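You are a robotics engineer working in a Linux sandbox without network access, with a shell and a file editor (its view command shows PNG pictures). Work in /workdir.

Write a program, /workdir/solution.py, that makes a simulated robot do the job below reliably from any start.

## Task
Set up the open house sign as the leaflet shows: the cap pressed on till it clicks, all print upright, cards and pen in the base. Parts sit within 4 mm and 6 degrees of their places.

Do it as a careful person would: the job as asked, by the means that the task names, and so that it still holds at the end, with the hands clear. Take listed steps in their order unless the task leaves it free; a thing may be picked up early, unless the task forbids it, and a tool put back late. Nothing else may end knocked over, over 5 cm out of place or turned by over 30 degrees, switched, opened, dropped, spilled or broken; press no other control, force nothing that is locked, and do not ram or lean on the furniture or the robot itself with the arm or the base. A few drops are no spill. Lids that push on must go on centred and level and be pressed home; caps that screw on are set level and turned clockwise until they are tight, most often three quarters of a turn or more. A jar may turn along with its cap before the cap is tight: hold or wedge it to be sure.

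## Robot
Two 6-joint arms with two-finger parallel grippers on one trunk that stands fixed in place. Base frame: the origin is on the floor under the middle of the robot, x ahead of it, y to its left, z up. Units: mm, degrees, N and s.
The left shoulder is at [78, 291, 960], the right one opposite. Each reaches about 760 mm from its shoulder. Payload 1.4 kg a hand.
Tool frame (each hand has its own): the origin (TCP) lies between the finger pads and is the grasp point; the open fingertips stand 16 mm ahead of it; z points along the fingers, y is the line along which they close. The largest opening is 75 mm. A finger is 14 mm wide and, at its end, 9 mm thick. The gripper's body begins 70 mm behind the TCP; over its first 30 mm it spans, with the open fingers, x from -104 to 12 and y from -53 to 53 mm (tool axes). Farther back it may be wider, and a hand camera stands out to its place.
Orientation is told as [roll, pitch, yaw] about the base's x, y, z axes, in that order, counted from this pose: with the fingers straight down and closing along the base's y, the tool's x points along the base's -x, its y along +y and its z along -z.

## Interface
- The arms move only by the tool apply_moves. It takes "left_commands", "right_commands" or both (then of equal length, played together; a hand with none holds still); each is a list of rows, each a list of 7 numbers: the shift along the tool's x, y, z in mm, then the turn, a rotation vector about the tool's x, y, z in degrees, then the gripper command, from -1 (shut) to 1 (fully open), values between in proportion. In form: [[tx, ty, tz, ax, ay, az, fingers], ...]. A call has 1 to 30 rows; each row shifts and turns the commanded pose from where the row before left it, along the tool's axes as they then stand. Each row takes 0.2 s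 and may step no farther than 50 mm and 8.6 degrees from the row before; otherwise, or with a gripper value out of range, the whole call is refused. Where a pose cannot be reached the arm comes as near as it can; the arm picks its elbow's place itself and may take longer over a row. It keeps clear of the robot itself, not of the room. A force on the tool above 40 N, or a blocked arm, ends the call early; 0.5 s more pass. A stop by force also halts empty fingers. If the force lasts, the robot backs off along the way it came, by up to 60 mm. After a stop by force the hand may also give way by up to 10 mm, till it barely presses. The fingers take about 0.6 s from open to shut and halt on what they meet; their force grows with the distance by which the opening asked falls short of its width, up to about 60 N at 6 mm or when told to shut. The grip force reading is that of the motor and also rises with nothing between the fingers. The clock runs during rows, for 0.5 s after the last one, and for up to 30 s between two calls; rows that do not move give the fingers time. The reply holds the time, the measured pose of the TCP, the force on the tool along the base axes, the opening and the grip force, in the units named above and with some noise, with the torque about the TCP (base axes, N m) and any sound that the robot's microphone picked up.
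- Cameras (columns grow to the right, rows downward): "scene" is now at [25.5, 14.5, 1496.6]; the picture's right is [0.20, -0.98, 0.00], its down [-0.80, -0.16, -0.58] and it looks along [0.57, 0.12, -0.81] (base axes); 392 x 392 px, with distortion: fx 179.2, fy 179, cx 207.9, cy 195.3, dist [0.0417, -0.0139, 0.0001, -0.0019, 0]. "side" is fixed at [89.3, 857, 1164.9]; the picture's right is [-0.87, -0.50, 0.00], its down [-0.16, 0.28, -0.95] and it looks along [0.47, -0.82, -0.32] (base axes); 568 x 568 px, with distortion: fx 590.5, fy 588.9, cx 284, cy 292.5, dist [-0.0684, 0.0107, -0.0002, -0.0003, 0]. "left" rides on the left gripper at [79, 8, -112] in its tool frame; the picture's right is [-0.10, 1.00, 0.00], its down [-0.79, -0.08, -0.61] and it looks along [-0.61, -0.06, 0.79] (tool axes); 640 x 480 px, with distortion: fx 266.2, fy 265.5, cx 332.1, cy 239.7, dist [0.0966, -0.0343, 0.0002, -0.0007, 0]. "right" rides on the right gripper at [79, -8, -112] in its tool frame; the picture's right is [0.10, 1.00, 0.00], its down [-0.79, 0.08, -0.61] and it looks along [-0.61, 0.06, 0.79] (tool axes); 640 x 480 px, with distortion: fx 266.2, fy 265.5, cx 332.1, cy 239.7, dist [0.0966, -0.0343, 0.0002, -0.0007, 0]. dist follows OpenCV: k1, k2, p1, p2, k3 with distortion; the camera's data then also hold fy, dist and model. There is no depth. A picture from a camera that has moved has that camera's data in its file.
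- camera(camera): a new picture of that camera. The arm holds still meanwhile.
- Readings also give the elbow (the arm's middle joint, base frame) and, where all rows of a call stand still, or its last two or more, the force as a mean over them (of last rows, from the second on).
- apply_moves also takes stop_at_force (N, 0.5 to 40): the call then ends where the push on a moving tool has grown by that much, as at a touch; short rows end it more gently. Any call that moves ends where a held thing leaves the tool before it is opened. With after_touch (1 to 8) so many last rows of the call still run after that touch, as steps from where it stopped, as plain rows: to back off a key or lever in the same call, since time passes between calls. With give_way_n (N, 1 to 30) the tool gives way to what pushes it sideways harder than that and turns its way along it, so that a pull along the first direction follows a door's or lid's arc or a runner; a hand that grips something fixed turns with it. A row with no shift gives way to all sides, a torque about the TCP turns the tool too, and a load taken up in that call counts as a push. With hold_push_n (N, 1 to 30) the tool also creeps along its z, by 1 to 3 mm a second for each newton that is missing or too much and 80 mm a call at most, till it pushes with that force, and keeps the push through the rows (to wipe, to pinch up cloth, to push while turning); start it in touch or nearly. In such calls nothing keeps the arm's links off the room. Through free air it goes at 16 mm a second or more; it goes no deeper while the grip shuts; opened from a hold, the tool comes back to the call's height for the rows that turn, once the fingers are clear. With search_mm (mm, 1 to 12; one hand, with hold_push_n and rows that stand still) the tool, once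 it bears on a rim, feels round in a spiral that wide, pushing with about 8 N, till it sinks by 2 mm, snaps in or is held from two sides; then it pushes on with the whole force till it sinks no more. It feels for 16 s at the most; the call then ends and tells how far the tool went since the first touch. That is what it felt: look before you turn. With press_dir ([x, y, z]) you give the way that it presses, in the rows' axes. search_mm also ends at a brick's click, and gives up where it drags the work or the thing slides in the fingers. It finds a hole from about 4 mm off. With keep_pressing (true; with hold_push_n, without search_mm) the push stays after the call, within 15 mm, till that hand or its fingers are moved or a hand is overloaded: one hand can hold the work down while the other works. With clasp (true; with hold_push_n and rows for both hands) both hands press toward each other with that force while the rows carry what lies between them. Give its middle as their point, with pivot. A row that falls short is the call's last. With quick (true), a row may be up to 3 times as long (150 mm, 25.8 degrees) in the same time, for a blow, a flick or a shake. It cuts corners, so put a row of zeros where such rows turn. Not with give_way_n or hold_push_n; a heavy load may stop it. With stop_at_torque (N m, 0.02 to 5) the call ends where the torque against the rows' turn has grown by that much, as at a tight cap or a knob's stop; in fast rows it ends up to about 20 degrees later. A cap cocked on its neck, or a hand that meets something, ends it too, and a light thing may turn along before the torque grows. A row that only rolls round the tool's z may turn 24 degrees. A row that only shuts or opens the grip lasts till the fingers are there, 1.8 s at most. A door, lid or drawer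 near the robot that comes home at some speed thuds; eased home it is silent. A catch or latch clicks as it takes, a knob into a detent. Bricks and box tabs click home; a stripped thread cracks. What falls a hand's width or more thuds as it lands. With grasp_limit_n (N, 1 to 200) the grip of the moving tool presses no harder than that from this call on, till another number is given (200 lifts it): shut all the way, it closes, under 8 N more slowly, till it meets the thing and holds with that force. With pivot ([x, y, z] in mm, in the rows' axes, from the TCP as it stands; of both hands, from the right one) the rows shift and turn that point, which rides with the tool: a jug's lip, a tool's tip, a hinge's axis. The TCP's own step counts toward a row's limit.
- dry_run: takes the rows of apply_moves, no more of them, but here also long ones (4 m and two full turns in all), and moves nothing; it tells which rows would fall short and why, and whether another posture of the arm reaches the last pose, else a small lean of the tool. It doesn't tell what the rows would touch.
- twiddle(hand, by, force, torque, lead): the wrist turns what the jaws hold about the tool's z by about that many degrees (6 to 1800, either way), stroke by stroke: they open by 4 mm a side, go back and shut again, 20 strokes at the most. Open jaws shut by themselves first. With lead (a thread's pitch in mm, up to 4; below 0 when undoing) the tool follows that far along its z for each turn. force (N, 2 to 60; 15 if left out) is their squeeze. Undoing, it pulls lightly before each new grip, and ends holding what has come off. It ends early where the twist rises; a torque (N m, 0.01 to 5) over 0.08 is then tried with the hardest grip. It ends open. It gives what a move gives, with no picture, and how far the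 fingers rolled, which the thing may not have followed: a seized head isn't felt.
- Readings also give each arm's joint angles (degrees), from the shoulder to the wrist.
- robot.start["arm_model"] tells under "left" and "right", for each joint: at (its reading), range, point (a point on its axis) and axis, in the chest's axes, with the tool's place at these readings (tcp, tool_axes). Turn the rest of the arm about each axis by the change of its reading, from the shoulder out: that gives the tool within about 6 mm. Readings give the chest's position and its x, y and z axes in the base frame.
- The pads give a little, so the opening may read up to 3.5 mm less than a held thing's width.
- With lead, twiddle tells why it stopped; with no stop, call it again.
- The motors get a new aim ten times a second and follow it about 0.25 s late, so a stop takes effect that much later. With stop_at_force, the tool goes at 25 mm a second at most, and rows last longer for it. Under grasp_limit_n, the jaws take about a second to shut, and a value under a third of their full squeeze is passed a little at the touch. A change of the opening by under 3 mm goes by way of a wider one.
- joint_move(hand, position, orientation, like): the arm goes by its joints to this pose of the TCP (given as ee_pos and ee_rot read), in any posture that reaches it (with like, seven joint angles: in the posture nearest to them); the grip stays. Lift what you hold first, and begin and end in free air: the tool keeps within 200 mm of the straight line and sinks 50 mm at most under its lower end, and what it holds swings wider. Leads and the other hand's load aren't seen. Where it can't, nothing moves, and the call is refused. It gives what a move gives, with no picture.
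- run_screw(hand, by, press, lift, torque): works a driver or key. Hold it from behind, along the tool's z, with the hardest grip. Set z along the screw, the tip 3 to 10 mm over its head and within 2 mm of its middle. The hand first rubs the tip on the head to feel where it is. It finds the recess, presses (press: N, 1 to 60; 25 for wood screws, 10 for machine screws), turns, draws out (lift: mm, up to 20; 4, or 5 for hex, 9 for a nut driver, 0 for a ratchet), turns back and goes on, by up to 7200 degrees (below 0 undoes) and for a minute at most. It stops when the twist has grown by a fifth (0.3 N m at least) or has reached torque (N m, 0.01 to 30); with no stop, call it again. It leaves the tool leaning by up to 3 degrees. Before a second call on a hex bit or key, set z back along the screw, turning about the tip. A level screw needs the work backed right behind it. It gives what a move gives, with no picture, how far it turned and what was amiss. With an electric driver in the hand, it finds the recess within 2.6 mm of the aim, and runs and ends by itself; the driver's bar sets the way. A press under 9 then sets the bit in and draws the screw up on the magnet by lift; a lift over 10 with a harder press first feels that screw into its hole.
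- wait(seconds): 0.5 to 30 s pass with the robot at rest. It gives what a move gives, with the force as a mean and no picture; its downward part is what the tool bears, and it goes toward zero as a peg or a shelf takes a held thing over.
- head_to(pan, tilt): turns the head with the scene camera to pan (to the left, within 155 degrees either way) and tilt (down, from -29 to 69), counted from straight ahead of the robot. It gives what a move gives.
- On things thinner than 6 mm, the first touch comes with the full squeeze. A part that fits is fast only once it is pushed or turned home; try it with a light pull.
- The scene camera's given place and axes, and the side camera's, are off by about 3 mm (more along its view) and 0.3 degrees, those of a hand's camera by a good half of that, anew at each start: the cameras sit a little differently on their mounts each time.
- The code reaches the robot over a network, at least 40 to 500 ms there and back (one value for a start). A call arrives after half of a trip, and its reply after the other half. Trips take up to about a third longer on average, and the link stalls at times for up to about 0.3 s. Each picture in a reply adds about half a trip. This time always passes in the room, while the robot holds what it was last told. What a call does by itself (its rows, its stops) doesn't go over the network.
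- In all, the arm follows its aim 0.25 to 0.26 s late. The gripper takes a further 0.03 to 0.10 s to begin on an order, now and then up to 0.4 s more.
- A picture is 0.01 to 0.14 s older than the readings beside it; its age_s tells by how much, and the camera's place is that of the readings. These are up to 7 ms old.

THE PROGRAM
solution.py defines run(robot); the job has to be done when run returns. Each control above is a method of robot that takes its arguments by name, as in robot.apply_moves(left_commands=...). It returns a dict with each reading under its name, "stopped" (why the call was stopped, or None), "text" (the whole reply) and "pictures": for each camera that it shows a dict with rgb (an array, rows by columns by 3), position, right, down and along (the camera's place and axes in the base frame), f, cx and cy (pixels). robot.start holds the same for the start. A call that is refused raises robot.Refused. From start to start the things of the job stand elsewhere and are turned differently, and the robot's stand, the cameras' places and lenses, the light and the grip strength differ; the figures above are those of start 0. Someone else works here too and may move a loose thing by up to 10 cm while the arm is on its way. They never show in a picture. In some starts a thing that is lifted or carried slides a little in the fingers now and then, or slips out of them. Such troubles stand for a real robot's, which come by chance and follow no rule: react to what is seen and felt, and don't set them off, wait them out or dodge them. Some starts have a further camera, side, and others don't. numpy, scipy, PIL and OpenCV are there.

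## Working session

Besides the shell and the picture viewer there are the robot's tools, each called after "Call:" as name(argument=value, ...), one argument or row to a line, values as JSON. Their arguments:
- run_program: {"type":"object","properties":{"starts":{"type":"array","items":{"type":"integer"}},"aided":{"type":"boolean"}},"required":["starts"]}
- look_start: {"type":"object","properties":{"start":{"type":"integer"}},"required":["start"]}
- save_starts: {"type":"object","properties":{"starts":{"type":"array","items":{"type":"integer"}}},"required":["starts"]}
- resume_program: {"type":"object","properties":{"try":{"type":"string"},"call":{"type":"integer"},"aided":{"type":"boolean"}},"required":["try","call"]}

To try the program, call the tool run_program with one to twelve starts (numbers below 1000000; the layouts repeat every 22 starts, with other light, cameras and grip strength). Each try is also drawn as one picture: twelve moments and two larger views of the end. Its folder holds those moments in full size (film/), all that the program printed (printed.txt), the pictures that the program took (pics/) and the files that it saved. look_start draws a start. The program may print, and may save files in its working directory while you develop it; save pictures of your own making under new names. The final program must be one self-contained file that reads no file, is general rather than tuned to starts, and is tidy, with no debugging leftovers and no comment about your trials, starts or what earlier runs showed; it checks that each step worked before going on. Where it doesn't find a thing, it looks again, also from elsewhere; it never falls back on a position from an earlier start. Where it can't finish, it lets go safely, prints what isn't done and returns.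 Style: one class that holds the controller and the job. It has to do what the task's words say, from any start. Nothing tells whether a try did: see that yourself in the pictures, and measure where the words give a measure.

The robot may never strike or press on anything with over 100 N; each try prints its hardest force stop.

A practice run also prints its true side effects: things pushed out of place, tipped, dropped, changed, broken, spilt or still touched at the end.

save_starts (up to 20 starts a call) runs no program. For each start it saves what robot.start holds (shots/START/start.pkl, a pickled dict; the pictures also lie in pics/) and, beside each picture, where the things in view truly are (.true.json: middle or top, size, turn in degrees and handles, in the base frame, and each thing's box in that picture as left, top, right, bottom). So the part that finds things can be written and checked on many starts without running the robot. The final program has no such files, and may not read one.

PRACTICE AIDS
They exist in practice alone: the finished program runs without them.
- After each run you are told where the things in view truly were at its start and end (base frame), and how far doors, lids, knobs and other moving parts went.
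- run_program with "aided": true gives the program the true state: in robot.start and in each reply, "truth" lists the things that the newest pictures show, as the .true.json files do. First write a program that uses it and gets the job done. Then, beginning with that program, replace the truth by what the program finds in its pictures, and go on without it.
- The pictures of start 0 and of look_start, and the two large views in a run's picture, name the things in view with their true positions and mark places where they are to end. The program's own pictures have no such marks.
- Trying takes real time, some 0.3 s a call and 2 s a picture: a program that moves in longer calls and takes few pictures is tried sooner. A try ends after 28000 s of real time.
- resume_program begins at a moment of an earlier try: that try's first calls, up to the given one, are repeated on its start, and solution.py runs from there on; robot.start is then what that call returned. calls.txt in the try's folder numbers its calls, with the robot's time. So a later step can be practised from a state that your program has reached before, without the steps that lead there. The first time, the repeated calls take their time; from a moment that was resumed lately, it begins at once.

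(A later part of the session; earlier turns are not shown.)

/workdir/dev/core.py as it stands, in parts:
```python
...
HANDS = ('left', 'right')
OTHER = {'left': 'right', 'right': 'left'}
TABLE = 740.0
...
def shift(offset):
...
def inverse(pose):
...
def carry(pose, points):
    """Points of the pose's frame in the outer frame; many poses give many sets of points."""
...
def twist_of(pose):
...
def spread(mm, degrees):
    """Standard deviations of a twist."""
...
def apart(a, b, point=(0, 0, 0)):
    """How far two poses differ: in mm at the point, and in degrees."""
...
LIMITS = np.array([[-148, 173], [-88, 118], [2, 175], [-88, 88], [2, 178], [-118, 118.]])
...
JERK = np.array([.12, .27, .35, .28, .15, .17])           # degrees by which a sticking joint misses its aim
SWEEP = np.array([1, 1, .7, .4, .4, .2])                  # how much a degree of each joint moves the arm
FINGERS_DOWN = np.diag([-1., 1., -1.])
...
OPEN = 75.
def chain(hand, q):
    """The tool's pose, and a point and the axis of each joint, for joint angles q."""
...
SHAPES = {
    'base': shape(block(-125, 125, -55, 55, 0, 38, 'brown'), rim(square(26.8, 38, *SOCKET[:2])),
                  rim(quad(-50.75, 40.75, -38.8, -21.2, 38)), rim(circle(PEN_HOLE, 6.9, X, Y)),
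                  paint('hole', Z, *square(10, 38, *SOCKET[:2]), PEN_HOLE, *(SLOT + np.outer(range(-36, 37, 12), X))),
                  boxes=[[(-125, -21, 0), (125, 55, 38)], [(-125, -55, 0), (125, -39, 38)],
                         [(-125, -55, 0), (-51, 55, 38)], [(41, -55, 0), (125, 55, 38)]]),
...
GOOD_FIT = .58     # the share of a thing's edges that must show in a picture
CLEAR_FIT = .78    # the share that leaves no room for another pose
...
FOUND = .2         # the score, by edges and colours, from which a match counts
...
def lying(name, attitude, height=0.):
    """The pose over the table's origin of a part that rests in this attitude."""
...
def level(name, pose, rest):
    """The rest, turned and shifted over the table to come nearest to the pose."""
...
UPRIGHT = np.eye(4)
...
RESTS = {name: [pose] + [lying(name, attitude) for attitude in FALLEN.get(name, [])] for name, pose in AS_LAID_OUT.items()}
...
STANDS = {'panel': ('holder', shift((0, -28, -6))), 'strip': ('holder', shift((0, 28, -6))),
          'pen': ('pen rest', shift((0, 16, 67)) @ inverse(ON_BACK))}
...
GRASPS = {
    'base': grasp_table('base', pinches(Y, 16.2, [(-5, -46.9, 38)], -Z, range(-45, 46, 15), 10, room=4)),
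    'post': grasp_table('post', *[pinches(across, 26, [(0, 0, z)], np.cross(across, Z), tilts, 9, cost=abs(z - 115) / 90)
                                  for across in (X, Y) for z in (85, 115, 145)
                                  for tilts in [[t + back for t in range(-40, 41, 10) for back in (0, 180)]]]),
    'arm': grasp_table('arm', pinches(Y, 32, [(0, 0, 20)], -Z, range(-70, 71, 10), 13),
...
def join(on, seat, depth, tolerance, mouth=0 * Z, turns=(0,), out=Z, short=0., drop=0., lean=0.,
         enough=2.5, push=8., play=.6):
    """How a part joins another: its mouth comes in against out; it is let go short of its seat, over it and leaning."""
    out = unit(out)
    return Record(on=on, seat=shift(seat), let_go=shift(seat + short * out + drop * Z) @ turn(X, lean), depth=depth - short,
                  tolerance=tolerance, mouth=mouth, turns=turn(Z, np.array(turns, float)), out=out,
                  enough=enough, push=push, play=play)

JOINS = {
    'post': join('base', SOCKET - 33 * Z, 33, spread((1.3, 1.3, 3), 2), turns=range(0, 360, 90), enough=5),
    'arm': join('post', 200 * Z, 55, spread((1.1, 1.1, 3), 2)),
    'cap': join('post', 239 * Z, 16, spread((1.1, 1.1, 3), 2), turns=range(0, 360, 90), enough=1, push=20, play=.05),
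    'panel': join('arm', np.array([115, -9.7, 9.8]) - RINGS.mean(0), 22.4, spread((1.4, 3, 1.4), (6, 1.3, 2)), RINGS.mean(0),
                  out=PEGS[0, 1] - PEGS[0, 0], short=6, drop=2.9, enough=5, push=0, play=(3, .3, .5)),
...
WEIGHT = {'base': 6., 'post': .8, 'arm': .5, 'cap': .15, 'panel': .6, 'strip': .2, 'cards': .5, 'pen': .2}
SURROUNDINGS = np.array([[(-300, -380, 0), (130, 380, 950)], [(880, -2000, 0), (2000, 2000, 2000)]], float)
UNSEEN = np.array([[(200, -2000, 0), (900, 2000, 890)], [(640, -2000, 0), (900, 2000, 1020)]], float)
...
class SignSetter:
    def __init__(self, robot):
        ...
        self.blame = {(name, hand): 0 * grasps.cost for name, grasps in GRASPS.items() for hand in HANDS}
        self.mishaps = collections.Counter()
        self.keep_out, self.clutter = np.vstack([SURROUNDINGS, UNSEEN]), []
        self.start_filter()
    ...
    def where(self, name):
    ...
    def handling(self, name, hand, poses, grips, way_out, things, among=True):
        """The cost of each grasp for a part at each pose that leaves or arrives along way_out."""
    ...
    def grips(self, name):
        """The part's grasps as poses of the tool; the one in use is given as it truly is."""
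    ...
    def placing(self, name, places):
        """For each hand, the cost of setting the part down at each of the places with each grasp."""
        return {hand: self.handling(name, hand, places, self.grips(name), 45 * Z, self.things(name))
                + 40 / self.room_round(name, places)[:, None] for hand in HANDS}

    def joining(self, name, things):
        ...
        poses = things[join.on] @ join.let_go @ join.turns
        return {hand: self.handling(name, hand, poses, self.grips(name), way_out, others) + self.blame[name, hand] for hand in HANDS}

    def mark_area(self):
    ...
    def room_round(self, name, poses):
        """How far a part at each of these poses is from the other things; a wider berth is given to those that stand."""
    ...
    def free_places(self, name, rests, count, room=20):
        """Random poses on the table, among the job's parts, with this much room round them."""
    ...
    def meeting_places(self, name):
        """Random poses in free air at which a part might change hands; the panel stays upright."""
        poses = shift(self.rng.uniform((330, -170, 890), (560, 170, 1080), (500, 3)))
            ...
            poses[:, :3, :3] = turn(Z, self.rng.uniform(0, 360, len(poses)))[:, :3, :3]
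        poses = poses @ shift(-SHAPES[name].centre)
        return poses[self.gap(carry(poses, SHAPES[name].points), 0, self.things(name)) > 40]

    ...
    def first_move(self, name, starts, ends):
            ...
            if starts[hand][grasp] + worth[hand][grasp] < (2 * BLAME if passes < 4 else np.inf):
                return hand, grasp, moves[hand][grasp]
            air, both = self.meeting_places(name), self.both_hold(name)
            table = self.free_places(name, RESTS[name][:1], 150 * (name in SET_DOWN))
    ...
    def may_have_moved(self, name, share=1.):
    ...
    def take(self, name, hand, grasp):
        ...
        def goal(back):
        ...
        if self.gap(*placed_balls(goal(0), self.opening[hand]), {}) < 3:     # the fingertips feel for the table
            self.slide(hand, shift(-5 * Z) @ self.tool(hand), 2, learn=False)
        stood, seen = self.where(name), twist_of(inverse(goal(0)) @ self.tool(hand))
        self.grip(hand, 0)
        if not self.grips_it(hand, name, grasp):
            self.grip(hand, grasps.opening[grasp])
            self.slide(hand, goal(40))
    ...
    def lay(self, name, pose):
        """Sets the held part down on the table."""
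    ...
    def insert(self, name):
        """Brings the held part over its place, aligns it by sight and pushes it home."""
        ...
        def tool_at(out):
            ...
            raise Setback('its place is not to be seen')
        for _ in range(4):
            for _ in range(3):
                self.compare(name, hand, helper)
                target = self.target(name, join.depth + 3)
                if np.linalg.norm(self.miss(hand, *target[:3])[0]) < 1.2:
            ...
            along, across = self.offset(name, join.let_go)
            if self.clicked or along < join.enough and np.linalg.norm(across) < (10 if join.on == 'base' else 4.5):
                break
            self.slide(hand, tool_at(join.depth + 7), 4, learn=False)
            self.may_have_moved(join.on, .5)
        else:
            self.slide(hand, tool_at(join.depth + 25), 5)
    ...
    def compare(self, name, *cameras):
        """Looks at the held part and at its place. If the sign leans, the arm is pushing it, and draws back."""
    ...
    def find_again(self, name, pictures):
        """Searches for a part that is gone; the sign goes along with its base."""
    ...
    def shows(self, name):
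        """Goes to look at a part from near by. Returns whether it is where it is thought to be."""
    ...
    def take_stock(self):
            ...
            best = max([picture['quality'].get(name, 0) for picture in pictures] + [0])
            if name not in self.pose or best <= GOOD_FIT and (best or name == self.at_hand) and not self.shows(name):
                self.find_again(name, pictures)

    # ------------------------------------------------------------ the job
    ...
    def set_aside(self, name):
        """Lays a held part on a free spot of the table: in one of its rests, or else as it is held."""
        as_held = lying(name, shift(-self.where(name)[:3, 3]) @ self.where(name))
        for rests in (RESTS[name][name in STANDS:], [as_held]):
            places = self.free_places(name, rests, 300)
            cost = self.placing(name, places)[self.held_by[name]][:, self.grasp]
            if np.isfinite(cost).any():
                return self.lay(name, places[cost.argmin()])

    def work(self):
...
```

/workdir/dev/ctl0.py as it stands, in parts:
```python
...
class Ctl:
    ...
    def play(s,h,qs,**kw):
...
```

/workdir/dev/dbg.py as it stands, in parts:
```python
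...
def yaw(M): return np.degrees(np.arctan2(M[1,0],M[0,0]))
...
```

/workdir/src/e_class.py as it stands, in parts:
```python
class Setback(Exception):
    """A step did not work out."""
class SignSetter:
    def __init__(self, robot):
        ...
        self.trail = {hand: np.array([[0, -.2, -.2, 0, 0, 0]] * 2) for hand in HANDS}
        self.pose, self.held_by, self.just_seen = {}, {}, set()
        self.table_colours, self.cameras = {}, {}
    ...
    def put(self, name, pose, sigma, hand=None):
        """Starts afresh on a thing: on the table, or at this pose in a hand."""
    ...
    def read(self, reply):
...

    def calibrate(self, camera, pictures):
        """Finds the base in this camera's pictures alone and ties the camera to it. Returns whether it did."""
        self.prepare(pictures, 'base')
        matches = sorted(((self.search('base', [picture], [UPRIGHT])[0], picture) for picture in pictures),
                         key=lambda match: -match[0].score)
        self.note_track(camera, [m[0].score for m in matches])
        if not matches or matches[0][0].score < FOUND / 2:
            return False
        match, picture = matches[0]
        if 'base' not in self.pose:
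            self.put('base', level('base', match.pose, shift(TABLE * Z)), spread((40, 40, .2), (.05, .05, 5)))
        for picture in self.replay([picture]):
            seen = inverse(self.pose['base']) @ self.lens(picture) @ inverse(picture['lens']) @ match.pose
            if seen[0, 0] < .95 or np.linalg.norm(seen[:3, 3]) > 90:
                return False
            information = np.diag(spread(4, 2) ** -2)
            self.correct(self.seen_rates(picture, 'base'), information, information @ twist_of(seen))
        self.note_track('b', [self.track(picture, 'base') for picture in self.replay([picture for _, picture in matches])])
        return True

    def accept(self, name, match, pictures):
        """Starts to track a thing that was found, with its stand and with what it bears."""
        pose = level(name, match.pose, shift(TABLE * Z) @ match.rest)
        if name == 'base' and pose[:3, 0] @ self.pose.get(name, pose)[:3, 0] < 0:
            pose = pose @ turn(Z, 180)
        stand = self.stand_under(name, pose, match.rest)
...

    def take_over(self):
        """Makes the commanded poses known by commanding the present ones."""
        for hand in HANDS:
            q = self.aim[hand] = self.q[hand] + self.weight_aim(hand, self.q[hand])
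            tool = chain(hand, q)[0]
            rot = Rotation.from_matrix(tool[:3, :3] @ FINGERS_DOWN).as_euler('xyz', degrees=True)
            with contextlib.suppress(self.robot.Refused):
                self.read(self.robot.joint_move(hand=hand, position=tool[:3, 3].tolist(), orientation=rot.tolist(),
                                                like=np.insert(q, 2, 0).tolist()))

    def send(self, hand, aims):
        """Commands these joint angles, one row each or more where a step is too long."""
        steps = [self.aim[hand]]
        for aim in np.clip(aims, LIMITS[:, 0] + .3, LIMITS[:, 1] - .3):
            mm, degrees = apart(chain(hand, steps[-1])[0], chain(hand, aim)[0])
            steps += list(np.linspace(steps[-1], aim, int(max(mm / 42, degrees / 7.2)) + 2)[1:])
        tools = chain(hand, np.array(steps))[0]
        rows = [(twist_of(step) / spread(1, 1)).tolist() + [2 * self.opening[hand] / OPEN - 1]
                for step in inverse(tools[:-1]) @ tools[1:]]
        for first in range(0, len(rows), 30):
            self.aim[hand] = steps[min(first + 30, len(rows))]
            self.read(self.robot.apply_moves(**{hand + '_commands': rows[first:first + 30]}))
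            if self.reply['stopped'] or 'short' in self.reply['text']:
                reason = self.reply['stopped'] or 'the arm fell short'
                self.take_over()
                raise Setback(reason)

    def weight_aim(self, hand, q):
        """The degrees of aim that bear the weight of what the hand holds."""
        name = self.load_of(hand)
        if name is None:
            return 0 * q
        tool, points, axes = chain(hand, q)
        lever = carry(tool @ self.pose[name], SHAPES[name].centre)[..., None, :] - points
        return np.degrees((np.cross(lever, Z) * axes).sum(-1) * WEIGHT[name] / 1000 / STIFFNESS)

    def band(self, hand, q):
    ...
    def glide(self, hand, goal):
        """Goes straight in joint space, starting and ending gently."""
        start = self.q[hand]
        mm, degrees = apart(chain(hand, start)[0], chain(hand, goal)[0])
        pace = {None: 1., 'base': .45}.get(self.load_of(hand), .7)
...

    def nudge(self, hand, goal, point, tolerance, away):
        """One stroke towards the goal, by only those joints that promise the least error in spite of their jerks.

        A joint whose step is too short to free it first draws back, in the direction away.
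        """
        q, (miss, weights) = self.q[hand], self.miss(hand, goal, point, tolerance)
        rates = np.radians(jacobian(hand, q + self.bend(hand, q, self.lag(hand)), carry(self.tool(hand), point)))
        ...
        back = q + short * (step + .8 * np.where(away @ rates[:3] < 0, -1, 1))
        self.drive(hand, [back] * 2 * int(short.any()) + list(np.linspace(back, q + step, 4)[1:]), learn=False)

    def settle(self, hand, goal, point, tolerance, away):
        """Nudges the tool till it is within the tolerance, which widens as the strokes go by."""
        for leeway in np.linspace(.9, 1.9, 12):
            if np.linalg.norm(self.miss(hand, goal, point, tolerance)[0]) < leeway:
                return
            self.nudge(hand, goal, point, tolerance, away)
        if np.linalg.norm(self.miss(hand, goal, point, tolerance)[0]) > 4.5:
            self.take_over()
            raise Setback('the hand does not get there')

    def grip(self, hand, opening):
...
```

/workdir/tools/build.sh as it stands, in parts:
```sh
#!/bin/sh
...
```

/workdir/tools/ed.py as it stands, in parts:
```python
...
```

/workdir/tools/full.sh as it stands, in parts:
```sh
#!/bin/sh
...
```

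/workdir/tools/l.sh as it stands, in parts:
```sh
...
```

View /workdir/start0/pics/000_side.png

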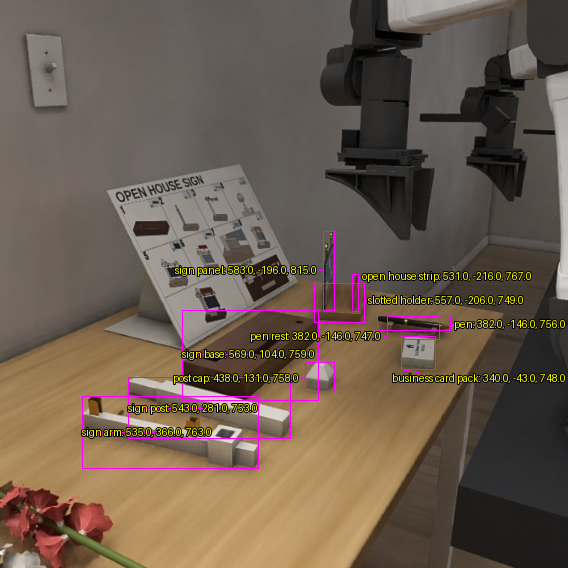

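```bash
cd /workdir; cp -r src /tmp/src_029; cat > /tmp/e.py <<'E'
import sys;sys.path.insert(0,'tools')
from ed import sub
sub('d',"SURROUNDINGS = np.array([[(-300, -380, 0), (130, 380, 950)], [(880, -2000, 0), (2000, 2000, 2000)]], float)",
"""SURROUNDINGS = np.array([[(-300, -380, 0), (130, 380, 950)], [(0, 220, 0), (162, 380, 930)], [(0, -380, 0), (162, -220, 930)],
                         [(880, -2000, 0), (2000, 2000, 2000)]], float)     # the robot's body, its arms' feet and the wall""")
s=open('src/e_class.py').read()
a=s.index("    def calibrate(self");b=s.index("    def accept(self")
s=s[:a]+'''    def calibrate(self, camera, pictures):
        """Ties the camera to the base, at the pose that the pictures agree on. Returns whether it did."""
        fresh = [picture for picture in pictures if 'base' not in picture]
        self.prepare(fresh, 'base')
        for picture in fresh:
            picture['base'] = self.search('base', [picture], [UPRIGHT])[0]
        pictures = sorted(pictures, key=lambda picture: -picture['base'].score)
        poses = np.reshape([picture['base'].pose for picture in pictures], (-1, 4, 4))
        mm, degrees = apart(poses[:, None], poses)
        agreeing = max((mm < 70) & (degrees < 15), key=lambda row: row @ [p['base'].score for p in pictures], default=[])
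        own = [picture for picture in itertools.compress(pictures, agreeing) if picture['camera'] == camera]
        self.note_track(camera, [p['base'].score for p in own])
        if not own or own[0]['base'].score < FOUND / 2:
            return False
        if 'base' not in self.pose:
            self.put('base', level('base', own[0]['base'].pose, shift(TABLE * Z)), spread((40, 40, .2), (.05, .05, 5)))
        for picture in self.replay(own[:1]):
            seen = inverse(self.pose['base']) @ self.lens(picture) @ inverse(picture['lens']) @ picture['base'].pose
            information = np.diag(spread(4, 2) ** -2)
            self.correct(self.seen_rates(picture, 'base'), information, information @ twist_of(seen))
        merits = [self.track(picture, 'base') for picture in self.replay(own)]
        self.note_track('b', merits)
        return max(merits) > GOOD_FIT

'''+s[b:]
a=s.index("    def take_over(self");b=s.index("    def weight_aim(self")
s=s[:a]+'''    def take_over(self):
        """Makes unsure commanded poses known by commanding the present ones, wherever the robot accepts that."""
        for hand in sorted(self.unsure):
            q = self.q[hand] + self.weight_aim(hand, self.q[hand])
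            tool = chain(hand, q)[0]
            rot = Rotation.from_matrix(tool[:3, :3] @ FINGERS_DOWN).as_euler('xyz', degrees=True)
            with contextlib.suppress(self.robot.Refused):
                reply = self.robot.joint_move(hand=hand, position=tool[:3, 3].tolist(), orientation=rot.tolist(),
                                              like=np.insert(q, 2, 0).tolist())
                self.aim[hand] = q
                self.unsure.remove(hand)
                self.read(reply)

    def send(self, hand, aims):
        """Commands these joint angles, one row each or more where a step is too long."""
        steps = [self.aim[hand]]
        for aim in np.clip(aims, LIMITS[:, 0] + .3, LIMITS[:, 1] - .3):
            mm, degrees = apart(chain(hand, steps[-1])[0], chain(hand, aim)[0])
            steps += list(np.linspace(steps[-1], aim, int(max(mm / 40, degrees / 7)) + 2)[1:])
        tools = chain(hand, np.array(steps))[0]
        rows = [(twist_of(step) / spread(1, 1)).tolist() + [2 * self.opening[hand] / OPEN - 1]
                for step in inverse(tools[:-1]) @ tools[1:]]
        for first in range(0, len(rows), 30):
            reply = self.robot.apply_moves(**{hand + '_commands': rows[first:first + 30]})
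            self.aim[hand] = steps[min(first + 30, len(rows))]
            self.read(reply)
            if reply['stopped'] or 'short' in reply['text']:
                self.aim[hand] = self.q[hand]
                self.unsure |= set(HANDS) if reply['stopped'] else {hand}
                self.take_over()
                raise Setback(reply['stopped'] or 'the arm fell short')

'''+s[b:]
open('src/e_class.py','w').write(s)
sub('e',"self.pose, self.held_by, self.just_seen = {}, {}, set()","self.pose, self.held_by, self.just_seen, self.unsure = {}, {}, set(), set(HANDS)")
sub('e','''        """Goes straight in joint space, starting and ending gently."""
''','''        """Goes straight in joint space, starting and ending gently."""
        self.take_over()
''')
sub('e',"def nudge(self, hand, goal, point, tolerance, away):","def nudge(self, hand, goal, point, tolerance, away, extra=0):")
sub('e','''        A joint whose step is too short to free it first draws back, in the direction away.
''','''        A joint whose step is too short to free it first draws back, in the direction away.
        The joints aim farther by extra. Returns by how much they fell short.
''')
sub('e','''        self.drive(hand, [back] * 2 * int(short.any()) + list(np.linspace(back, q + step, 4)[1:]), learn=False)
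''','''        self.drive(hand, [back] * 2 * int(short.any()) + list(np.linspace(back, q + step, 4)[1:]),
                   learn=False, extra=extra * subsets[best])
        return (q + step - self.q[hand]) * subsets[best]
''')
sub('e','''        for leeway in np.linspace(.9, 1.9, 12):
            if np.linalg.norm(self.miss(hand, goal, point, tolerance)[0]) < leeway:
                return
            self.nudge(hand, goal, point, tolerance, away)
        if np.linalg.norm(self.miss(hand, goal, point, tolerance)[0]) > 4.5:
            self.take_over()
            raise Setback('the hand does not get there')
''','''        self.take_over()
        extra = np.zeros(6)
        for leeway in np.linspace(.9, 1.9, 12):
            if np.linalg.norm(self.miss(hand, goal, point, tolerance)[0]) < leeway:
                return
            short = self.nudge(hand, goal, point, tolerance, away, extra)
            extra = np.clip(extra + .6 * (short - short.clip(-JERK, JERK) / 2), -URGE, URGE)
        if np.linalg.norm(self.miss(hand, goal, point, tolerance)[0]) > 4.5:
            self.unsure.add(hand)
            self.take_over()
            raise Setback('the hand does not get there')
''')
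sub('a',"SWEEP = np","URGE = np.array([.6, 1, 1, 2, 1.5, 1.5])                  # degrees by which a joint that falls short may aim farther\nSWEEP = np")
sub('h','''            for _ in range(4):
                if self.calibrate(hand, [picture for picture in pictures if picture['camera'] == hand]):''','''            for _ in range(4):
                if self.calibrate(hand, pictures):''')
sub('g','''            self.slide(hand, shift(-5 * Z) @ self.tool(hand), 2, learn=False)
''','''            self.slide(hand, shift(-5 * Z) @ self.tool(hand), 2, learn=False)
        elif (inverse(goal(0)) @ self.tool(hand))[2, 3] < -4:
            self.slide(hand, goal(40))
            raise Setback('the fingers do not get round it')
''')
sub('g','''        for _ in range(4):
            for _ in range(3):
                self.compare(name, hand, helper)
''','''        entered = False
        for _ in range(5):
            for _ in range(0 if entered else 3):
                self.compare(name, hand, helper)
''')
sub('g','''            if self.clicked or along < join.enough and np.linalg.norm(across) < (10 if join.on == 'base' else 4.5):
                break
            self.slide(hand, tool_at(join.depth + 7), 4, learn=False)
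            self.may_have_moved(join.on, .5)
''','''            in_line = np.linalg.norm(across) < (10 if join.on == 'base' else 4.5)
            if self.clicked or along < join.enough and in_line:
                break
            entered = in_line and along < join.depth - 12 and not entered
            if not entered:
                self.slide(hand, tool_at(join.depth + 7), 4, learn=False)
                self.may_have_moved(join.on, .5)
''')
E
python3 /tmp/e.py; sh tools/l.sh 029_start240 "tracked" | awk -F'[][]' '$2>=247 && $2<=283' | grep "offset\|push" | cut -c1-100 | awk '/offset/ || NR%5==0'
```

```text
[251]    offset 5.6 [ 3.4 -0.5  0. ] [ 0.3  2.4 -0.2] doubt 1.22
[252]    offset 4.9 [ 0.  -0.3  0. ] [ 0.1  1.6 -0.2] doubt 0.48
[254]    offset 58.4 [ 2.9 -0.5  0. ] [-0.5 -0.   0.1] doubt 2.27
[255]    offset 59.7 [ 5.5 -0.5  0. ] [-0.5  0.6 -0.2] doubt 0.73
[261]    offset 58.9 [-0.6  0.9  0. ] [ 1.2 -0.1  0.3] doubt 0.67
[262]    offset 58.8 [-0.5  0.9  0. ] [ 1.2 -0.   0.3] doubt 0.58
[267] push arm F -1 along 36.6 [-0.6  0.3  0. ] [-0.8 -1.2  0.4] lag [-0.4  1.9 -0.2 -0.9 -0.7  1.1]
[272] push arm F 2 along 21.9 [6.9 2.  0. ] [ 0.8 -1.1 -0.8] lag [-0.6 -0.4  0.9 -0.5 -0.8 -0.6]
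[277] push arm F 0 along 16.4 [-1.6 -0.8  0. ] [0.2 1.  0.7] lag [-0.4  2.   0.3  1.1 -1.3  1.1]
[282]    offset -9.7 [ 2.4 -0.8  0. ] [-0.1 -0.1 -0. ] doubt 3.60
[283]    offset 45.4 [ 5.  -2.5  0. ] [ 0.5 31.6  0.5] doubt 2.85
```

```bash
cd /workdir; sed -n 88,108p src/b_shapes.py; sed -n 124,145p src/b_shapes.py
```

```text
                     for key in ('edges', 'solids', 'boxes', 'dots')})
    if boxes is not None:
        made.boxes = np.array(boxes, float)
    made.dots = made.dots.reshape(-1, 11)
    depth = (np.einsum('sfk,nk->nsf', made.solids[..., :3], made.dots[:, :3]) - made.solids[..., 3]).max(2)
    made.dots = made.dots[np.where(made.dots[:, 10] > 0, depth.min(1) > -.5, depth.min(1) > 3)]
    low, high = made.boxes[:, 0].min(0), made.boxes[:, 1].max(0)
    made.centre = (low + high) / 2
    made.corners = np.array([c for box in made.boxes for c in itertools.product(*box.T)])
    made.points = np.unique([p for a, b in made.boxes for p in itertools.product(
        *[np.linspace(s, t, int((t - s) / 40) + 2) for s, t in zip(a, b)])], axis=0)
    return made


SOCKET = np.array([-90, 22, 38.])
SLOT = np.array([-5, -30, 38.])
PEN_HOLE = np.array([100, -30, 38.])
RINGS = np.array([[-50, 0, 127.], [50, 0, 127.]])
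PEGS = np.array([[[x, -7, 12], [x, -27, 17.5]] for x in (65, 165)])

SHAPES = {
                   boxes=[[(-80, -2.5, 0), (80, 2.5, 105)]] + [[r + (-11, -2.5, -22), r + (11, 2.5, 11)] for r in RINGS]),
    'strip': shape(block(-75, 75, -2, 2, 0, 42, 'red', outline=True)),
    'arm': shape(prism(square(32, 0), square(32, 35), 'white'), rim(square(19, 35)),
                 block(-40, -15, -7, 7, 0, 23.7, 'white'), block(15, 205, -7, 7, 0, 23.7, 'white'),
                 *[block(x, x + 13, -5.5, 5.5, 24, 46, 'gold', '') for x in (36.5, 181)],
                 *[rod(peg, 2.9) for peg in PEGS],
                 piece(boxes=[[peg.min(0) - (3, 0, 3), peg.max(0) + (3, 0, 3)] for peg in PEGS])),
    'post': shape(prism(square(22.5, 0), square(25.9, 2), None, 'bottom'), prism(square(25.9, 2), square(25.9, 200), 'white'),
                  prism(square(17.9, 199), square(17.9, 253), 'white', 'top sides'),
                  prism(square(17.9, 253), square(15, 255), None, 'top')),
    'cards': shape(block(-44.5, 44.5, -8, 8, 0, 51, 'white'), paint('navy', -Y, (0, -8, 41), (-2, -8, 40), (2, -8, 40))),
    'pen': shape(rod([Z, 9 * Z], 1.2, 4), rod([9 * Z, 18 * Z], 4, 5.75), rod([18 * Z, 127 * Z], 5.75), rod([128 * Z, 133 * Z], 5.3, 2.8),
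                 piece(edge(z * Z + 5.4 * v - 2.5 * u, z * Z + 5.4 * v + 2.5 * u, v, v)
                       for u, v in ((X, Y), (X, -Y), (Y, X), (Y, -X)) for z in (18, 77.5, 83.3)),
                 prism(square(9, 19), square(9, 132), None, ''), prism(square(2, 0), square(9, 19), None, ''),
                 paint('gold', -Y, (0, -3, 9), (0, -4.6, 80.5), *[(x, -4.3, z) for x in (-2, 2) for z in (12, 15)]),
                 paint('black', -Y, *[(x, -4.6, z) for x in (-2.5, 2.5) for z in (25, 40, 55, 70, 91, 103, 115, 126)]),
                 piece(marks=dots([(x, 0, z) for x in (-15, 15) for z in (10, 45, 65, 85, 125)]
                                  + [(0, 0, z) for z in (-10, -4, 140, 146)], 'black', -Y, Y))),
    'cap': shape(prism(square(32, 0), square(32, 19), 'white', 'bottom sides'), prism(square(35.7, 18.8), square(35.7, 20.3)),
                 prism(square(35.7, 20.3), square(13, 36), 'white', 'top sides')),
    'holder': shape(block(-90, 90, -45, 45, 0, 18, None, 'top sides'), rim(quad(-82, 82, 25, 31, 18))),
```

```bash
cd /workdir; cat > /tmp/e.py <<'E'
import sys;sys.path.insert(0,'tools')
from ed import sub
sub('d','''         enough=2.5, push=8., play=.6):
    """How a part joins another: its mouth comes in against out; it is let go short of its seat, over it and leaning."""
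''','''         enough=2.5, push=8., play=.6, jam=0.):
    """How a part joins another: its mouth comes in against out; it is let go short of its seat, over it and leaning.

    It is in when it lacks less than enough, may be pushed with so many N, and has so many degrees of play.
    Each mm that it is held beside its mouth costs jam.
    """
''')
sub('d',"enough=enough, push=push, play=play)","enough=enough, push=push, play=play, jam=jam)")
sub('d',"'arm': join('post', 200 * Z, 55, spread((1.1, 1.1, 3), 2)),","'arm': join('post', 200 * Z, 55, spread((1.1, 1.1, 3), 2), jam=.1),")
sub('f','''        return {hand: self.handling(name, hand, poses, self.grips(name), way_out, others) + self.blame[name, hand] for hand in HANDS}
''','''        grips = self.grips(name)
        jams = join.jam * np.linalg.norm(np.cross(carry(grips, 8 * Z) - join.mouth, join.out), axis=1)
        return {hand: self.handling(name, hand, poses, grips, way_out, others) + jams + self.blame[name, hand] for hand in HANDS}
''')
sub('f','''        """Random poses in free air at which a part might change hands; the panel stays upright."""''',
'''        """Random poses in free air at which a part might change hands, and those planned before; the panel stays upright."""''')
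sub('f','''        poses = poses @ shift(-SHAPES[name].centre)
''','''        poses = np.array([*poses @ shift(-SHAPES[name].centre), *self.meetings[name]])
''')
sub('f','''                return hand, grasp, moves[hand][grasp]
''','''                self.meetings[name] += [move[0] for h in HANDS for move in moves[h] if move and move[1] is not None]
                return hand, grasp, moves[hand][grasp]
''')
sub('e',"        self.mishaps = collections.Counter()\n","        self.mishaps, self.meetings = collections.Counter(), collections.defaultdict(list)\n")
sub('h','''            if name not in self.pose or best <= GOOD_FIT and (best or name == self.at_hand) and not self.shows(name):
                self.find_again(name, pictures)
''','''            suspect = name == self.at_hand and name not in self.sign and name not in self.held_by and best < CLEAR_FIT
            if name not in self.pose or suspect or best <= GOOD_FIT and (best or name == self.at_hand) and not self.shows(name):
                self.find_again(name, pictures)
''')
sub('h','''        """Lays a held part on a free spot of the table: in one of its rests, or else as it is held."""
        as_held = lying(name, shift(-self.where(name)[:3, 3]) @ self.where(name))
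        for rests in (RESTS[name][name in STANDS:], [as_held]):
            places = self.free_places(name, rests, 300)
            cost = self.placing(name, places)[self.held_by[name]][:, self.grasp]
            if np.isfinite(cost).any():
                return self.lay(name, places[cost.argmin()])
''','''        """Lays a held part on a free spot of the table, in one of its rests or else as it is held; the pen would roll there."""
        as_held = lying(name, shift(-self.where(name)[:3, 3]) @ self.where(name))
        choices = [self.free_places(name, rests, 300) for rests in (RESTS[name][name in STANDS:], [as_held])]
        if name == 'pen':
            choices.insert(0, self.pose['pen rest'] @ inverse(STANDS['pen'][1]) @ JOINS['pen'].turns)
        for places in choices:
            cost = self.placing(name, places)[self.held_by[name]][:, self.grasp]
            if np.isfinite(cost).any():
                return self.lay(name, places[cost.argmin()])
''')
sub('f','''                + 40 / self.room_round(name, places)[:, None] for hand in HANDS}''','''                + 40 / self.room_round(name, places).clip(5)[:, None] for hand in HANDS}''')
E
python3 /tmp/e.py; sh tools/build.sh; cat tools/plan3.py; cat tools/flip.py | head -30
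```

```text
import os; os.environ['OMP_NUM_THREADS']='1'
import sys,glob;sys.path.insert(0,'/workdir/dev')
from dbg import *
import json
def truth(n):
    out={}
    for k in (n,n+22):
        for f in glob.glob(f'/workdir/shots/{k}/pics/*.true.json'):
            d=json.load(open(f))
            for t in (d if isinstance(d,list) else d.get('things',d)): out.setdefault(t['name'],t)
        if len([1 for x in out if x in NAMES])==8: break
    return out
def make(n):
    st=pickle.load(open(f'/workdir/shots/{n}/start.pkl','rb'));s=SignSetter(Record(start=st))
    f='/workdir/runs/022_start%d/found.pkl'%(88+n if n>11 else 110+n)
    if os.path.exists(f): s.put('leaflet',pickle.load(open(f,'rb'))['pose']['leaflet'],0)
    else:
        P=[develop(s.register('scene',st['pictures']['scene']))];s.prepare(P);s.put('leaflet',s.search('leaflet',P,RESTS['leaflet'])[0].pose,0)
    for h in HANDS: s.aim[h]=s.q[h]=PARKED
    place_by_truth(s,truth(n).values());s.keep_out=SURROUNDINGS
    s.mark_area();return s
def chain_of(s,name,ends_of):
    txt='';starts=s.picking(name,s.things())
    try:
        for k in range(5):
            h,g,m=s.first_move(name,starts,ends_of());txt+=h[0]+str(g)
            if m is None: break
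            if m[1] is None: txt+='T';s.pose[name]=m[0];starts=s.picking(name,s.things())
            else: txt+='H';starts={k:np.full(len(GRASPS[name].grip),np.inf) for k in HANDS};starts[OTHER[h]][m[1]]=0
    except Setback: txt+='FAIL'
    return txt
if __name__=='__main__':
  for n in map(int,sys.argv[1:]):
    s=make(n);t=time.time();b=s.pose['base'];c0=s.outlook(b)
    out='%d %s %d %.0f'%(n,b[:2,3].round(),yaw(b),c0)
    for p in s.better_places():
        h,g,m=s.first_move('base',s.starting('base'),{h:c[0] for h,c in s.placing('base',p[None]).items()})
        out+=' -%s%d> %s %d %.0f '%(h[0],g,p[:2,3].round(),yaw(p),s.outlook(p));s.pose['base']=p
    out+=' (%.0fs)'%(time.time()-t);t=time.time()
    for name,j in JOINS.items():
        out+=' %s %s'%(name[:3],chain_of(s,name,lambda:{h:c.min(0) for h,c in s.joining(name,s.things(name)).items()}));s.pose[name]=s.pose[j.on]@j.seat
    print(out,'(%.0fs)'%(time.time()-t),flush=True)
import sys;sys.path.insert(0,'/workdir/tools')
from st import *
from plan3 import truth
# flip.py parts runs... : candidates for these parts in the recorded surveys, beside the truth
def survey_of(run):
    f=(glob.glob('runs/%s/state_found_*.pkl'%run) or glob.glob('runs/%s/found.pkl'%run))[0]
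    s=SignSetter(Record(start=START));s.__dict__.update(pickle.load(open(f,'rb')));s.just_seen=set();P=[]
    last=int(f[:-4].split('_')[-1]) if 'state' in f else 999
    for g in sorted(glob.glob('runs/%s/ov/*.pkl'%run),key=lambda g:int(os.path.basename(g)[:-4]))[0 if 'state' in f else 2:]:
        if int(os.path.basename(g)[:-4])>last: break
        b,p=pickle.load(open(g,'rb'));p['rgb']=cv2.imread(g[:-4]+'_raw.png')[...,::-1].copy()
        if isinstance(p['readings'],tuple): r=p['readings'];p['readings']=[(h,r[0][h],r[1][h],r[2][h]) for h in HANDS]
        P.append(develop(p))
    return s,P
ALL=['021_start14']+['022_start%d'%n for n in range(100,112)]+['024_start8','025_start0','025_start6','026_start5','026_start9','027_start115','027_start119']
if __name__=='__main__':
  for run in sys.argv[2:] or ALL:
    s,P=survey_of(run);T={NAMES[k][0]:true_pose(t)[1] for k,t in truth(int(run.split('start')[1])%22).items() if k in NAMES};out=[run]
    for name in sys.argv[1].split(','):
        C=[];s.note_find=lambda n,c:C.extend(c)
        keep=dict(s.pose);order=list(AS_LAID_OUT)
        for k in order[order.index(name):]+['pen rest']: s.pose.pop(k,None)
        s.prepare(P);m,v=s.search(name,P,RESTS[name][:1]);s.pose=keep
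        if name not in T: out.append('%s ?'%name);continue
        e=[(c.score,*apart(c.pose,T[name],SHAPES[name].centre)) for c in C]
        good=max([x[0] for x in e if x[1]<22 and x[2]<15]+[0]);bad=max([x for x in e if not(x[1]<22 and x[2]<15)]+[(0,0,0)])
        out.append('%s %.2f/%.2f(%d,%d)%s'%(name,good,*bad,'' if good>1.4*bad[0] else ' !!'))
    print(*out,flush=True)
```

```bash
cd /workdir; cat > /tmp/e.py <<'E'
import sys;sys.path.insert(0,'tools')
from ed import sub
sub('f','''                self.meetings[name] += [move[0] for h in HANDS for move in moves[h] if move and move[1] is not None]
''','''                h, move = hand, moves[hand][grasp]
                while move and move[1] is not None:
                    self.meetings[name].append(move[0])
                    h, move = OTHER[h], moves[OTHER[h]][move[1]]
''')
E
python3 /tmp/e.py; sh tools/build.sh; cat > /tmp/a.py <<'E'
import sys;sys.path.insert(0,'/workdir/tools')
from st import *
for run in ('029_start234','029_start225','029_start237'):
    P=[];s=SignSetter(Record(start=START))
    for g in sorted(glob.glob('runs/%s/ov/*.pkl'%run))[:8]:
        s0,p=at(run,int(os.path.basename(g)[:-4]));P.append(p)
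    s.__dict__.update(s0.__dict__);s.note_track=lambda n,q:print(n,np.round(q,2).tolist())
    for h in HANDS: print(s.calibrate(h,P),s.pose['base'][:2,3],yaw(s.pose['base']))
    print(s.calibrate('left',[]))
E
python3 /tmp/a.py & python3 tools/plan3.py 5 20; wait
```

```text
left [0.23, 0.14, 0.11]
b [1.0, 0.89, 0.96]
True [538.6 176.6] -22.307509532039866
right [0.5, 0.48, 0.41, 0.1]
b [1.0, 0.97, 0.92, 0.98]
True [536.3 173.6] -22.7266730678342
left []
False
left [0.26, 0.21, 0.19, 0.11]
b [0.81, 0.98, 0.97, 0.95]
True [580.1 198.8] -148.07389110760636
right [0.14, 0.14, 0.12]
b [0.81, 0.68, 0.84]
True [569.5 191.9] -149.01732565329024
left []
False
left [0.54, 0.28]
b [0.96, 0.96]
True [564.   55.9] -82.87501220985678
right [0.42, 0.1]
b [1.0, 0.96]
True [558.3  52.8] -83.63581232735481
left []
False
5 [571. 182.] -149 inf -l7> [573. 165.] -91 inf  -l2> [541. 160.] -26 53  (65s) pos l25Hr162 arm l10 cap l19 pan r7 str l17 car r14Hl24 pen r23 (11s)
20 [460. 196.] -174 72 (93s) pos l13 arm l22 cap l37Tl21 pan l5 str r212 car r12Hl31 pen r7Hl76 (10s)
```

```bash
cd /workdir; python3 - <<'E'
import sys;sys.path.insert(0,'tools')
from ed import sub
sub('e','''        agreeing = max((mm < 70) & (degrees < 15), key=lambda row: row @ [p['base'].score for p in pictures], default=[])
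''','''        scores = np.array([picture['base'].score for picture in pictures])
        agreeing = max((mm < 70) & (degrees < 15), key=scores.dot, default=[])
''')
sub('e',"        if not own or own[0]['base'].score < FOUND / 2:","        if not own or scores @ agreeing < FOUND:")
E
sh tools/full.sh; python3 -c "
import sys;sys.path.insert(0,'dev')
from core import *
print([(i,int(carry(g,8*Z)[0])) for i,g in enumerate(GRASPS['arm'].grip)][::2]);print({k:len(v.grip) for k,v in GRASPS.items()})"; echo $((14+22*11)) $((20+22*11)) $((1+22*11)) $((2+22*11)) $((4+22*11)) $((7+22*11))
```

```text
[(0, 4), (2, 4), (4, 3), (6, 3), (8, 2), (10, 1), (12, 0), (14, 0), (16, 0), (18, -1), (20, -2), (22, -3), (24, 100), (26, 100), (28, 99), (30, 99), (32, 112), (34, 114), (36, 115), (38, 115), (40, 116), (42, 117), (44, 116), (46, 115), (48, 115), (50, 114), (52, 113)]
{'base': 10, 'post': 184, 'arm': 54, 'cap': 60, 'panel': 36, 'strip': 236, 'cards': 74, 'pen': 100}
256 262 243 244 246 249
```

Call:
run_program(
  starts=[256,262,243,244,246,249],
  aided=true,
)

```text
start 256: the program ran to its end; ended at 1647 s after 767 calls; force stops 0; side effects: none; picture: runs/030_start256/film.png
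truly, at the start (base frame, mm): sign base middle [531.0, 176.0, 759.0], turned -23.0 degrees; sign post middle [541.0, 347.0, 753.0], turned -86.0 degrees; sign arm middle [319.0, 189.0, 763.0], turned 105.0 degrees; sign panel middle [580.0, -55.0, 815.0], turned -116.0 degrees; open house strip middle [530.0, -30.0, 767.0], turned -116.0 degrees; business card pack middle [307.0, -31.0, 748.0], turned -88.0 degrees; pen middle [385.0, -156.0, 756.0], turned -61.0 degrees; post cap middle [390.0, 473.0, 758.0], turned -105.0 degrees; pen rest middle [385.0, -156.0, 747.0], turned -61.0 degrees; slotted holder middle [555.0, -42.0, 749.0], turned -116.0 degrees
truly, at the end (base frame, mm): sign base middle [531.0, 176.0, 759.0], turned -23.0 degrees; sign post middle [458.0, 231.0, 873.0], turned -113.0 degrees; sign arm middle [533.0, 193.0, 966.0], turned -23.0 degrees; sign panel middle [561.0, 178.0, 893.0], turned -23.0 degrees; open house strip middle [566.0, 185.0, 987.0], turned -22.0 degrees; business card pack middle [514.0, 152.0, 789.0], turned -23.0 degrees; pen middle [611.0, 110.0, 812.0], turned -39.0 degrees; post cap middle [460.0, 230.0, 1002.0], turned -112.0 degrees; silk gladiolus middle [474.0, 675.0, 776.0], turned -90.0 degrees; silk gladiolus middle [474.0, 750.0, 776.0], turned -90.0 degrees; stem rest middle [466.0, 750.0, 759.0], turned -90.0 degrees
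truly, parts that move: chandelier switch turns from -24 (shut) to 24 (open) degrees: 24 at the start, 24 to 24 on the way, 24 at the end
Setback with the panel: it does not go in.
Setback with the panel: it does not go in.
Setback with the cards: it is not where it was.
The sign is set up.

start 262: the program ran to its end; ended at 1279 s after 476 calls; force stops 0; side effects: none; picture: runs/030_start262/film.png
truly, at the start (base frame, mm): sign base middle [460.0, 196.0, 759.0], turned -174.0 degrees; sign post middle [379.0, 357.0, 753.0], turned -90.0 degrees; sign arm middle [505.0, 438.0, 763.0], turned -166.0 degrees; sign panel middle [570.0, -121.0, 815.0], turned -89.0 degrees; open house strip middle [514.0, -122.0, 767.0], turned -89.0 degrees; business card pack middle [394.0, -66.0, 748.0], turned -68.0 degrees; pen middle [302.0, -211.0, 756.0], turned -100.0 degrees; post cap middle [258.0, 150.0, 758.0], turned 124.0 degrees; pen rest middle [302.0, -211.0, 747.0], turned -100.0 degrees; slotted holder middle [542.0, -122.0, 749.0], turned -89.0 degrees
truly, at the end (base frame, mm): sign base middle [460.0, 196.0, 759.0], turned -173.0 degrees; sign post middle [550.0, 184.0, 873.0], turned -173.0 degrees; sign arm middle [466.0, 180.0, 966.0], turned -173.0 degrees; sign panel middle [435.0, 180.0, 893.0], turned -173.0 degrees; open house strip middle [434.0, 170.0, 987.0], turned -173.0 degrees; business card pack middle [461.0, 225.0, 789.0], turned -173.0 degrees; pen middle [357.0, 214.0, 812.0], turned 19.0 degrees; post cap middle [548.0, 184.0, 1002.0], turned -83.0 degrees; silk gladiolus middle [424.0, 625.0, 776.0], turned -90.0 degrees; silk gladiolus middle [424.0, 700.0, 776.0], turned -90.0 degrees; stem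 rest middle [416.0, 700.0, 759.0], turned -90.0 degrees; silk gladiolus middle [424.0, 775.0, 776.0], turned -90.0 degrees; pen rest middle [302.0, -211.0, 747.0], turned -100.0 degrees
truly, parts that move: chandelier switch turns from -24 (shut) to 24 (open) degrees: 24 at the start, 24 to 24 on the way, 24 at the end
The sign is set up.

start 243: the program ran to its end; ended at 1217 s after 489 calls; force stops 0; side effects: none; picture: runs/030_start243/film.png
truly, at the start (base frame, mm): sign base middle [447.0, 206.0, 759.0], turned 17.0 degrees; sign post middle [444.0, 340.0, 753.0], turned -91.0 degrees; sign arm middle [446.0, 463.0, 763.0], turned 11.0 degrees; sign panel middle [571.0, -38.0, 815.0], turned -90.0 degrees; open house strip middle [515.0, -39.0, 767.0], turned -90.0 degrees; business card pack middle [348.0, 40.0, 748.0], turned -99.0 degrees; pen middle [382.0, -113.0, 756.0], turned -107.0 degrees; post cap middle [593.0, 547.0, 758.0], turned -11.0 degrees; pen rest middle [382.0, -113.0, 747.0], turned -107.0 degrees; slotted holder middle [543.0, -38.0, 749.0], turned -90.0 degrees; silk gladiolus middle [474.0, 675.0, 776.0], turned -90.0 degrees; stem rest middle [466.0, 750.0, 759.0], turned -90.0 degrees; silk gladiolus middle [474.0, 750.0, 776.0], turned -90.0 degrees
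truly, at the end (base frame, mm): sign base middle [447.0, 207.0, 759.0], turned 17.0 degrees; sign post middle [356.0, 202.0, 873.0], turned -163.0 degrees; sign arm middle [438.0, 221.0, 966.0], turned 17.0 degrees; sign panel middle [468.0, 227.0, 893.0], turned 17.0 degrees; open house strip middle [468.0, 236.0, 987.0], turned 17.0 degrees; business card pack middle [449.0, 177.0, 789.0], turned -163.0 degrees; pen middle [552.0, 207.0, 812.0], turned -28.0 degrees; post cap middle [358.0, 203.0, 1002.0], turned 17.0 degrees; silk gladiolus middle [474.0, 675.0, 776.0], turned -90.0 degrees; silk gladiolus middle [474.0, 750.0, 776.0], turned -90.0 degrees; stem rest middle [466.0, 750.0, 759.0], turned -90.0 degrees
Setback with the cards: stopped in row 9 (left hand): the held thing left the tool; the commanded pose is now the measured one.
The sign is set up.

start 244: the program ran to its end; ended at 1284 s after 502 calls; force stops 0; side effects: none; picture: runs/030_start244/film.png
truly, at the start (base frame, mm): sign base middle [394.0, 176.0, 759.0], turned -6.0 degrees; sign post middle [404.0, 407.0, 753.0], turned -104.0 degrees; sign arm middle [483.0, 518.0, 763.0], turned -4.0 degrees; sign panel middle [547.0, -5.0, 815.0], turned -92.0 degrees; open house strip middle [491.0, -3.0, 767.0], turned -92.0 degrees; business card pack middle [368.0, -4.0, 748.0], turned -114.0 degrees; pen middle [352.0, -124.0, 756.0], turned -84.0 degrees; post cap middle [382.0, 300.0, 758.0], turned -94.0 degrees; pen rest middle [352.0, -124.0, 747.0], turned -84.0 degrees; slotted holder middle [519.0, -4.0, 749.0], turned -92.0 degrees; leaflet middle [715.0, 157.0, 873.0], turned -82.0 degrees
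truly, at the end (base frame, mm): sign base middle [394.0, 176.0, 759.0], turned -6.0 degrees; sign post middle [308.0, 207.0, 873.0], turned -96.0 degrees; sign arm middle [391.0, 192.0, 966.0], turned -6.0 degrees; sign panel middle [421.0, 186.0, 893.0], turned -6.0 degrees; open house strip middle [424.0, 195.0, 987.0], turned -6.0 degrees; business card pack middle [385.0, 148.0, 789.0], turned -6.0 degrees; pen middle [491.0, 136.0, 812.0], turned -13.0 degrees; post cap middle [310.0, 207.0, 1002.0], turned -95.0 degrees; silk gladiolus middle [424.0, 725.0, 776.0], turned -90.0 degrees; silk gladiolus middle [424.0, 800.0, 776.0], turned -90.0 degrees; stem rest middle [416.0, 800.0, 759.0], turned -90.0 degrees
truly, parts that move: chandelier switch turns from -24 (shut) to 24 (open) degrees: 24 at the start, 24 to 24 on the way, 24 at the end
Setback with the strip: the sign leans.
The sign is set up.

start 246: the program ran to its end; ended at 1338 s after 451 calls; force stops 0; side effects: none; picture: runs/030_start246/film.png
truly, at the start (base frame, mm): sign base middle [427.0, 219.0, 759.0], turned -177.0 degrees; sign post middle [506.0, 447.0, 753.0], turned -97.0 degrees; sign arm middle [394.0, 590.0, 763.0], turned 10.0 degrees; sign panel middle [605.0, 49.0, 815.0], turned -87.0 degrees; open house strip middle [549.0, 46.0, 767.0], turned -87.0 degrees; business card pack middle [375.0, 65.0, 748.0], turned -77.0 degrees; pen middle [344.0, -70.0, 756.0], turned -86.0 degrees; post cap middle [469.0, 368.0, 758.0], turned -137.0 degrees; pen rest middle [344.0, -70.0, 747.0], turned -86.0 degrees
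truly, at the end (base frame, mm): sign base middle [400.0, 267.0, 759.0], turned -15.0 degrees; sign post middle [321.0, 311.0, 873.0], turned -105.0 degrees; sign arm middle [400.0, 283.0, 966.0], turned -15.0 degrees; sign panel middle [430.0, 272.0, 893.0], turned -15.0 degrees; open house strip middle [435.0, 280.0, 987.0], turned -15.0 degrees; business card pack middle [387.0, 240.0, 789.0], turned -15.0 degrees; pen middle [490.0, 214.0, 812.0], turned -26.0 degrees; post cap middle [323.0, 310.0, 1002.0], turned -105.0 degrees; silk gladiolus middle [474.0, 775.0, 776.0], turned -90.0 degrees
truly, parts that move: chandelier switch turns from -24 (shut) to 24 (open) degrees: 24 at the start, 24 to 24 on the way, 24 at the end
Setback with the post: it is not where it was.
The sign is set up.

start 249: the program ran to its end; ended at 1620 s after 729 calls; force stops 0; side effects: none; picture: runs/030_start249/film.png
truly, at the start (base frame, mm): sign base middle [414.0, 217.0, 759.0], turned 54.0 degrees; sign post middle [445.0, 390.0, 753.0], turned -94.0 degrees; sign arm middle [449.0, 471.0, 763.0], turned -6.0 degrees; sign panel middle [649.0, 13.0, 815.0], turned -82.0 degrees; open house strip middle [594.0, 5.0, 767.0], turned -82.0 degrees; business card pack middle [504.0, -53.0, 748.0], turned -96.0 degrees; pen middle [444.0, -180.0, 756.0], turned -101.0 degrees; post cap middle [390.0, 573.0, 758.0], turned -93.0 degrees; pen rest middle [444.0, -180.0, 747.0], turned -101.0 degrees
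truly, at the end (base frame, mm): sign base middle [419.0, 265.0, 759.0], turned -10.0 degrees; sign post middle [336.0, 303.0, 873.0], turned -100.0 degrees; sign arm middle [417.0, 282.0, 966.0], turned -10.0 degrees; sign panel middle [447.0, 274.0, 893.0], turned -10.0 degrees; open house strip middle [451.0, 282.0, 987.0], turned -11.0 degrees; business card pack middle [409.0, 237.0, 789.0], turned -10.0 degrees; pen middle [512.0, 218.0, 812.0], turned -29.0 degrees; post cap middle [338.0, 303.0, 1002.0], turned -100.0 degrees; silk gladiolus middle [474.0, 675.0, 776.0], turned -90.0 degrees; silk gladiolus middle [474.0, 750.0, 776.0], turned -90.0 degrees; stem rest middle [466.0, 750.0, 759.0], turned -90.0 degrees
truly, parts that move: chandelier switch turns from -24 (shut) to 24 (open) degrees: 24 at the start, 24 to 24 on the way, 24 at the end
Setback with the panel: it does not go in.
Setback with the cards: the fingers do not get round it.
Setback with the cards: the fingers do not get round it.
Setback with the cards: the fingers do not get round it.
The sign is set up.
```

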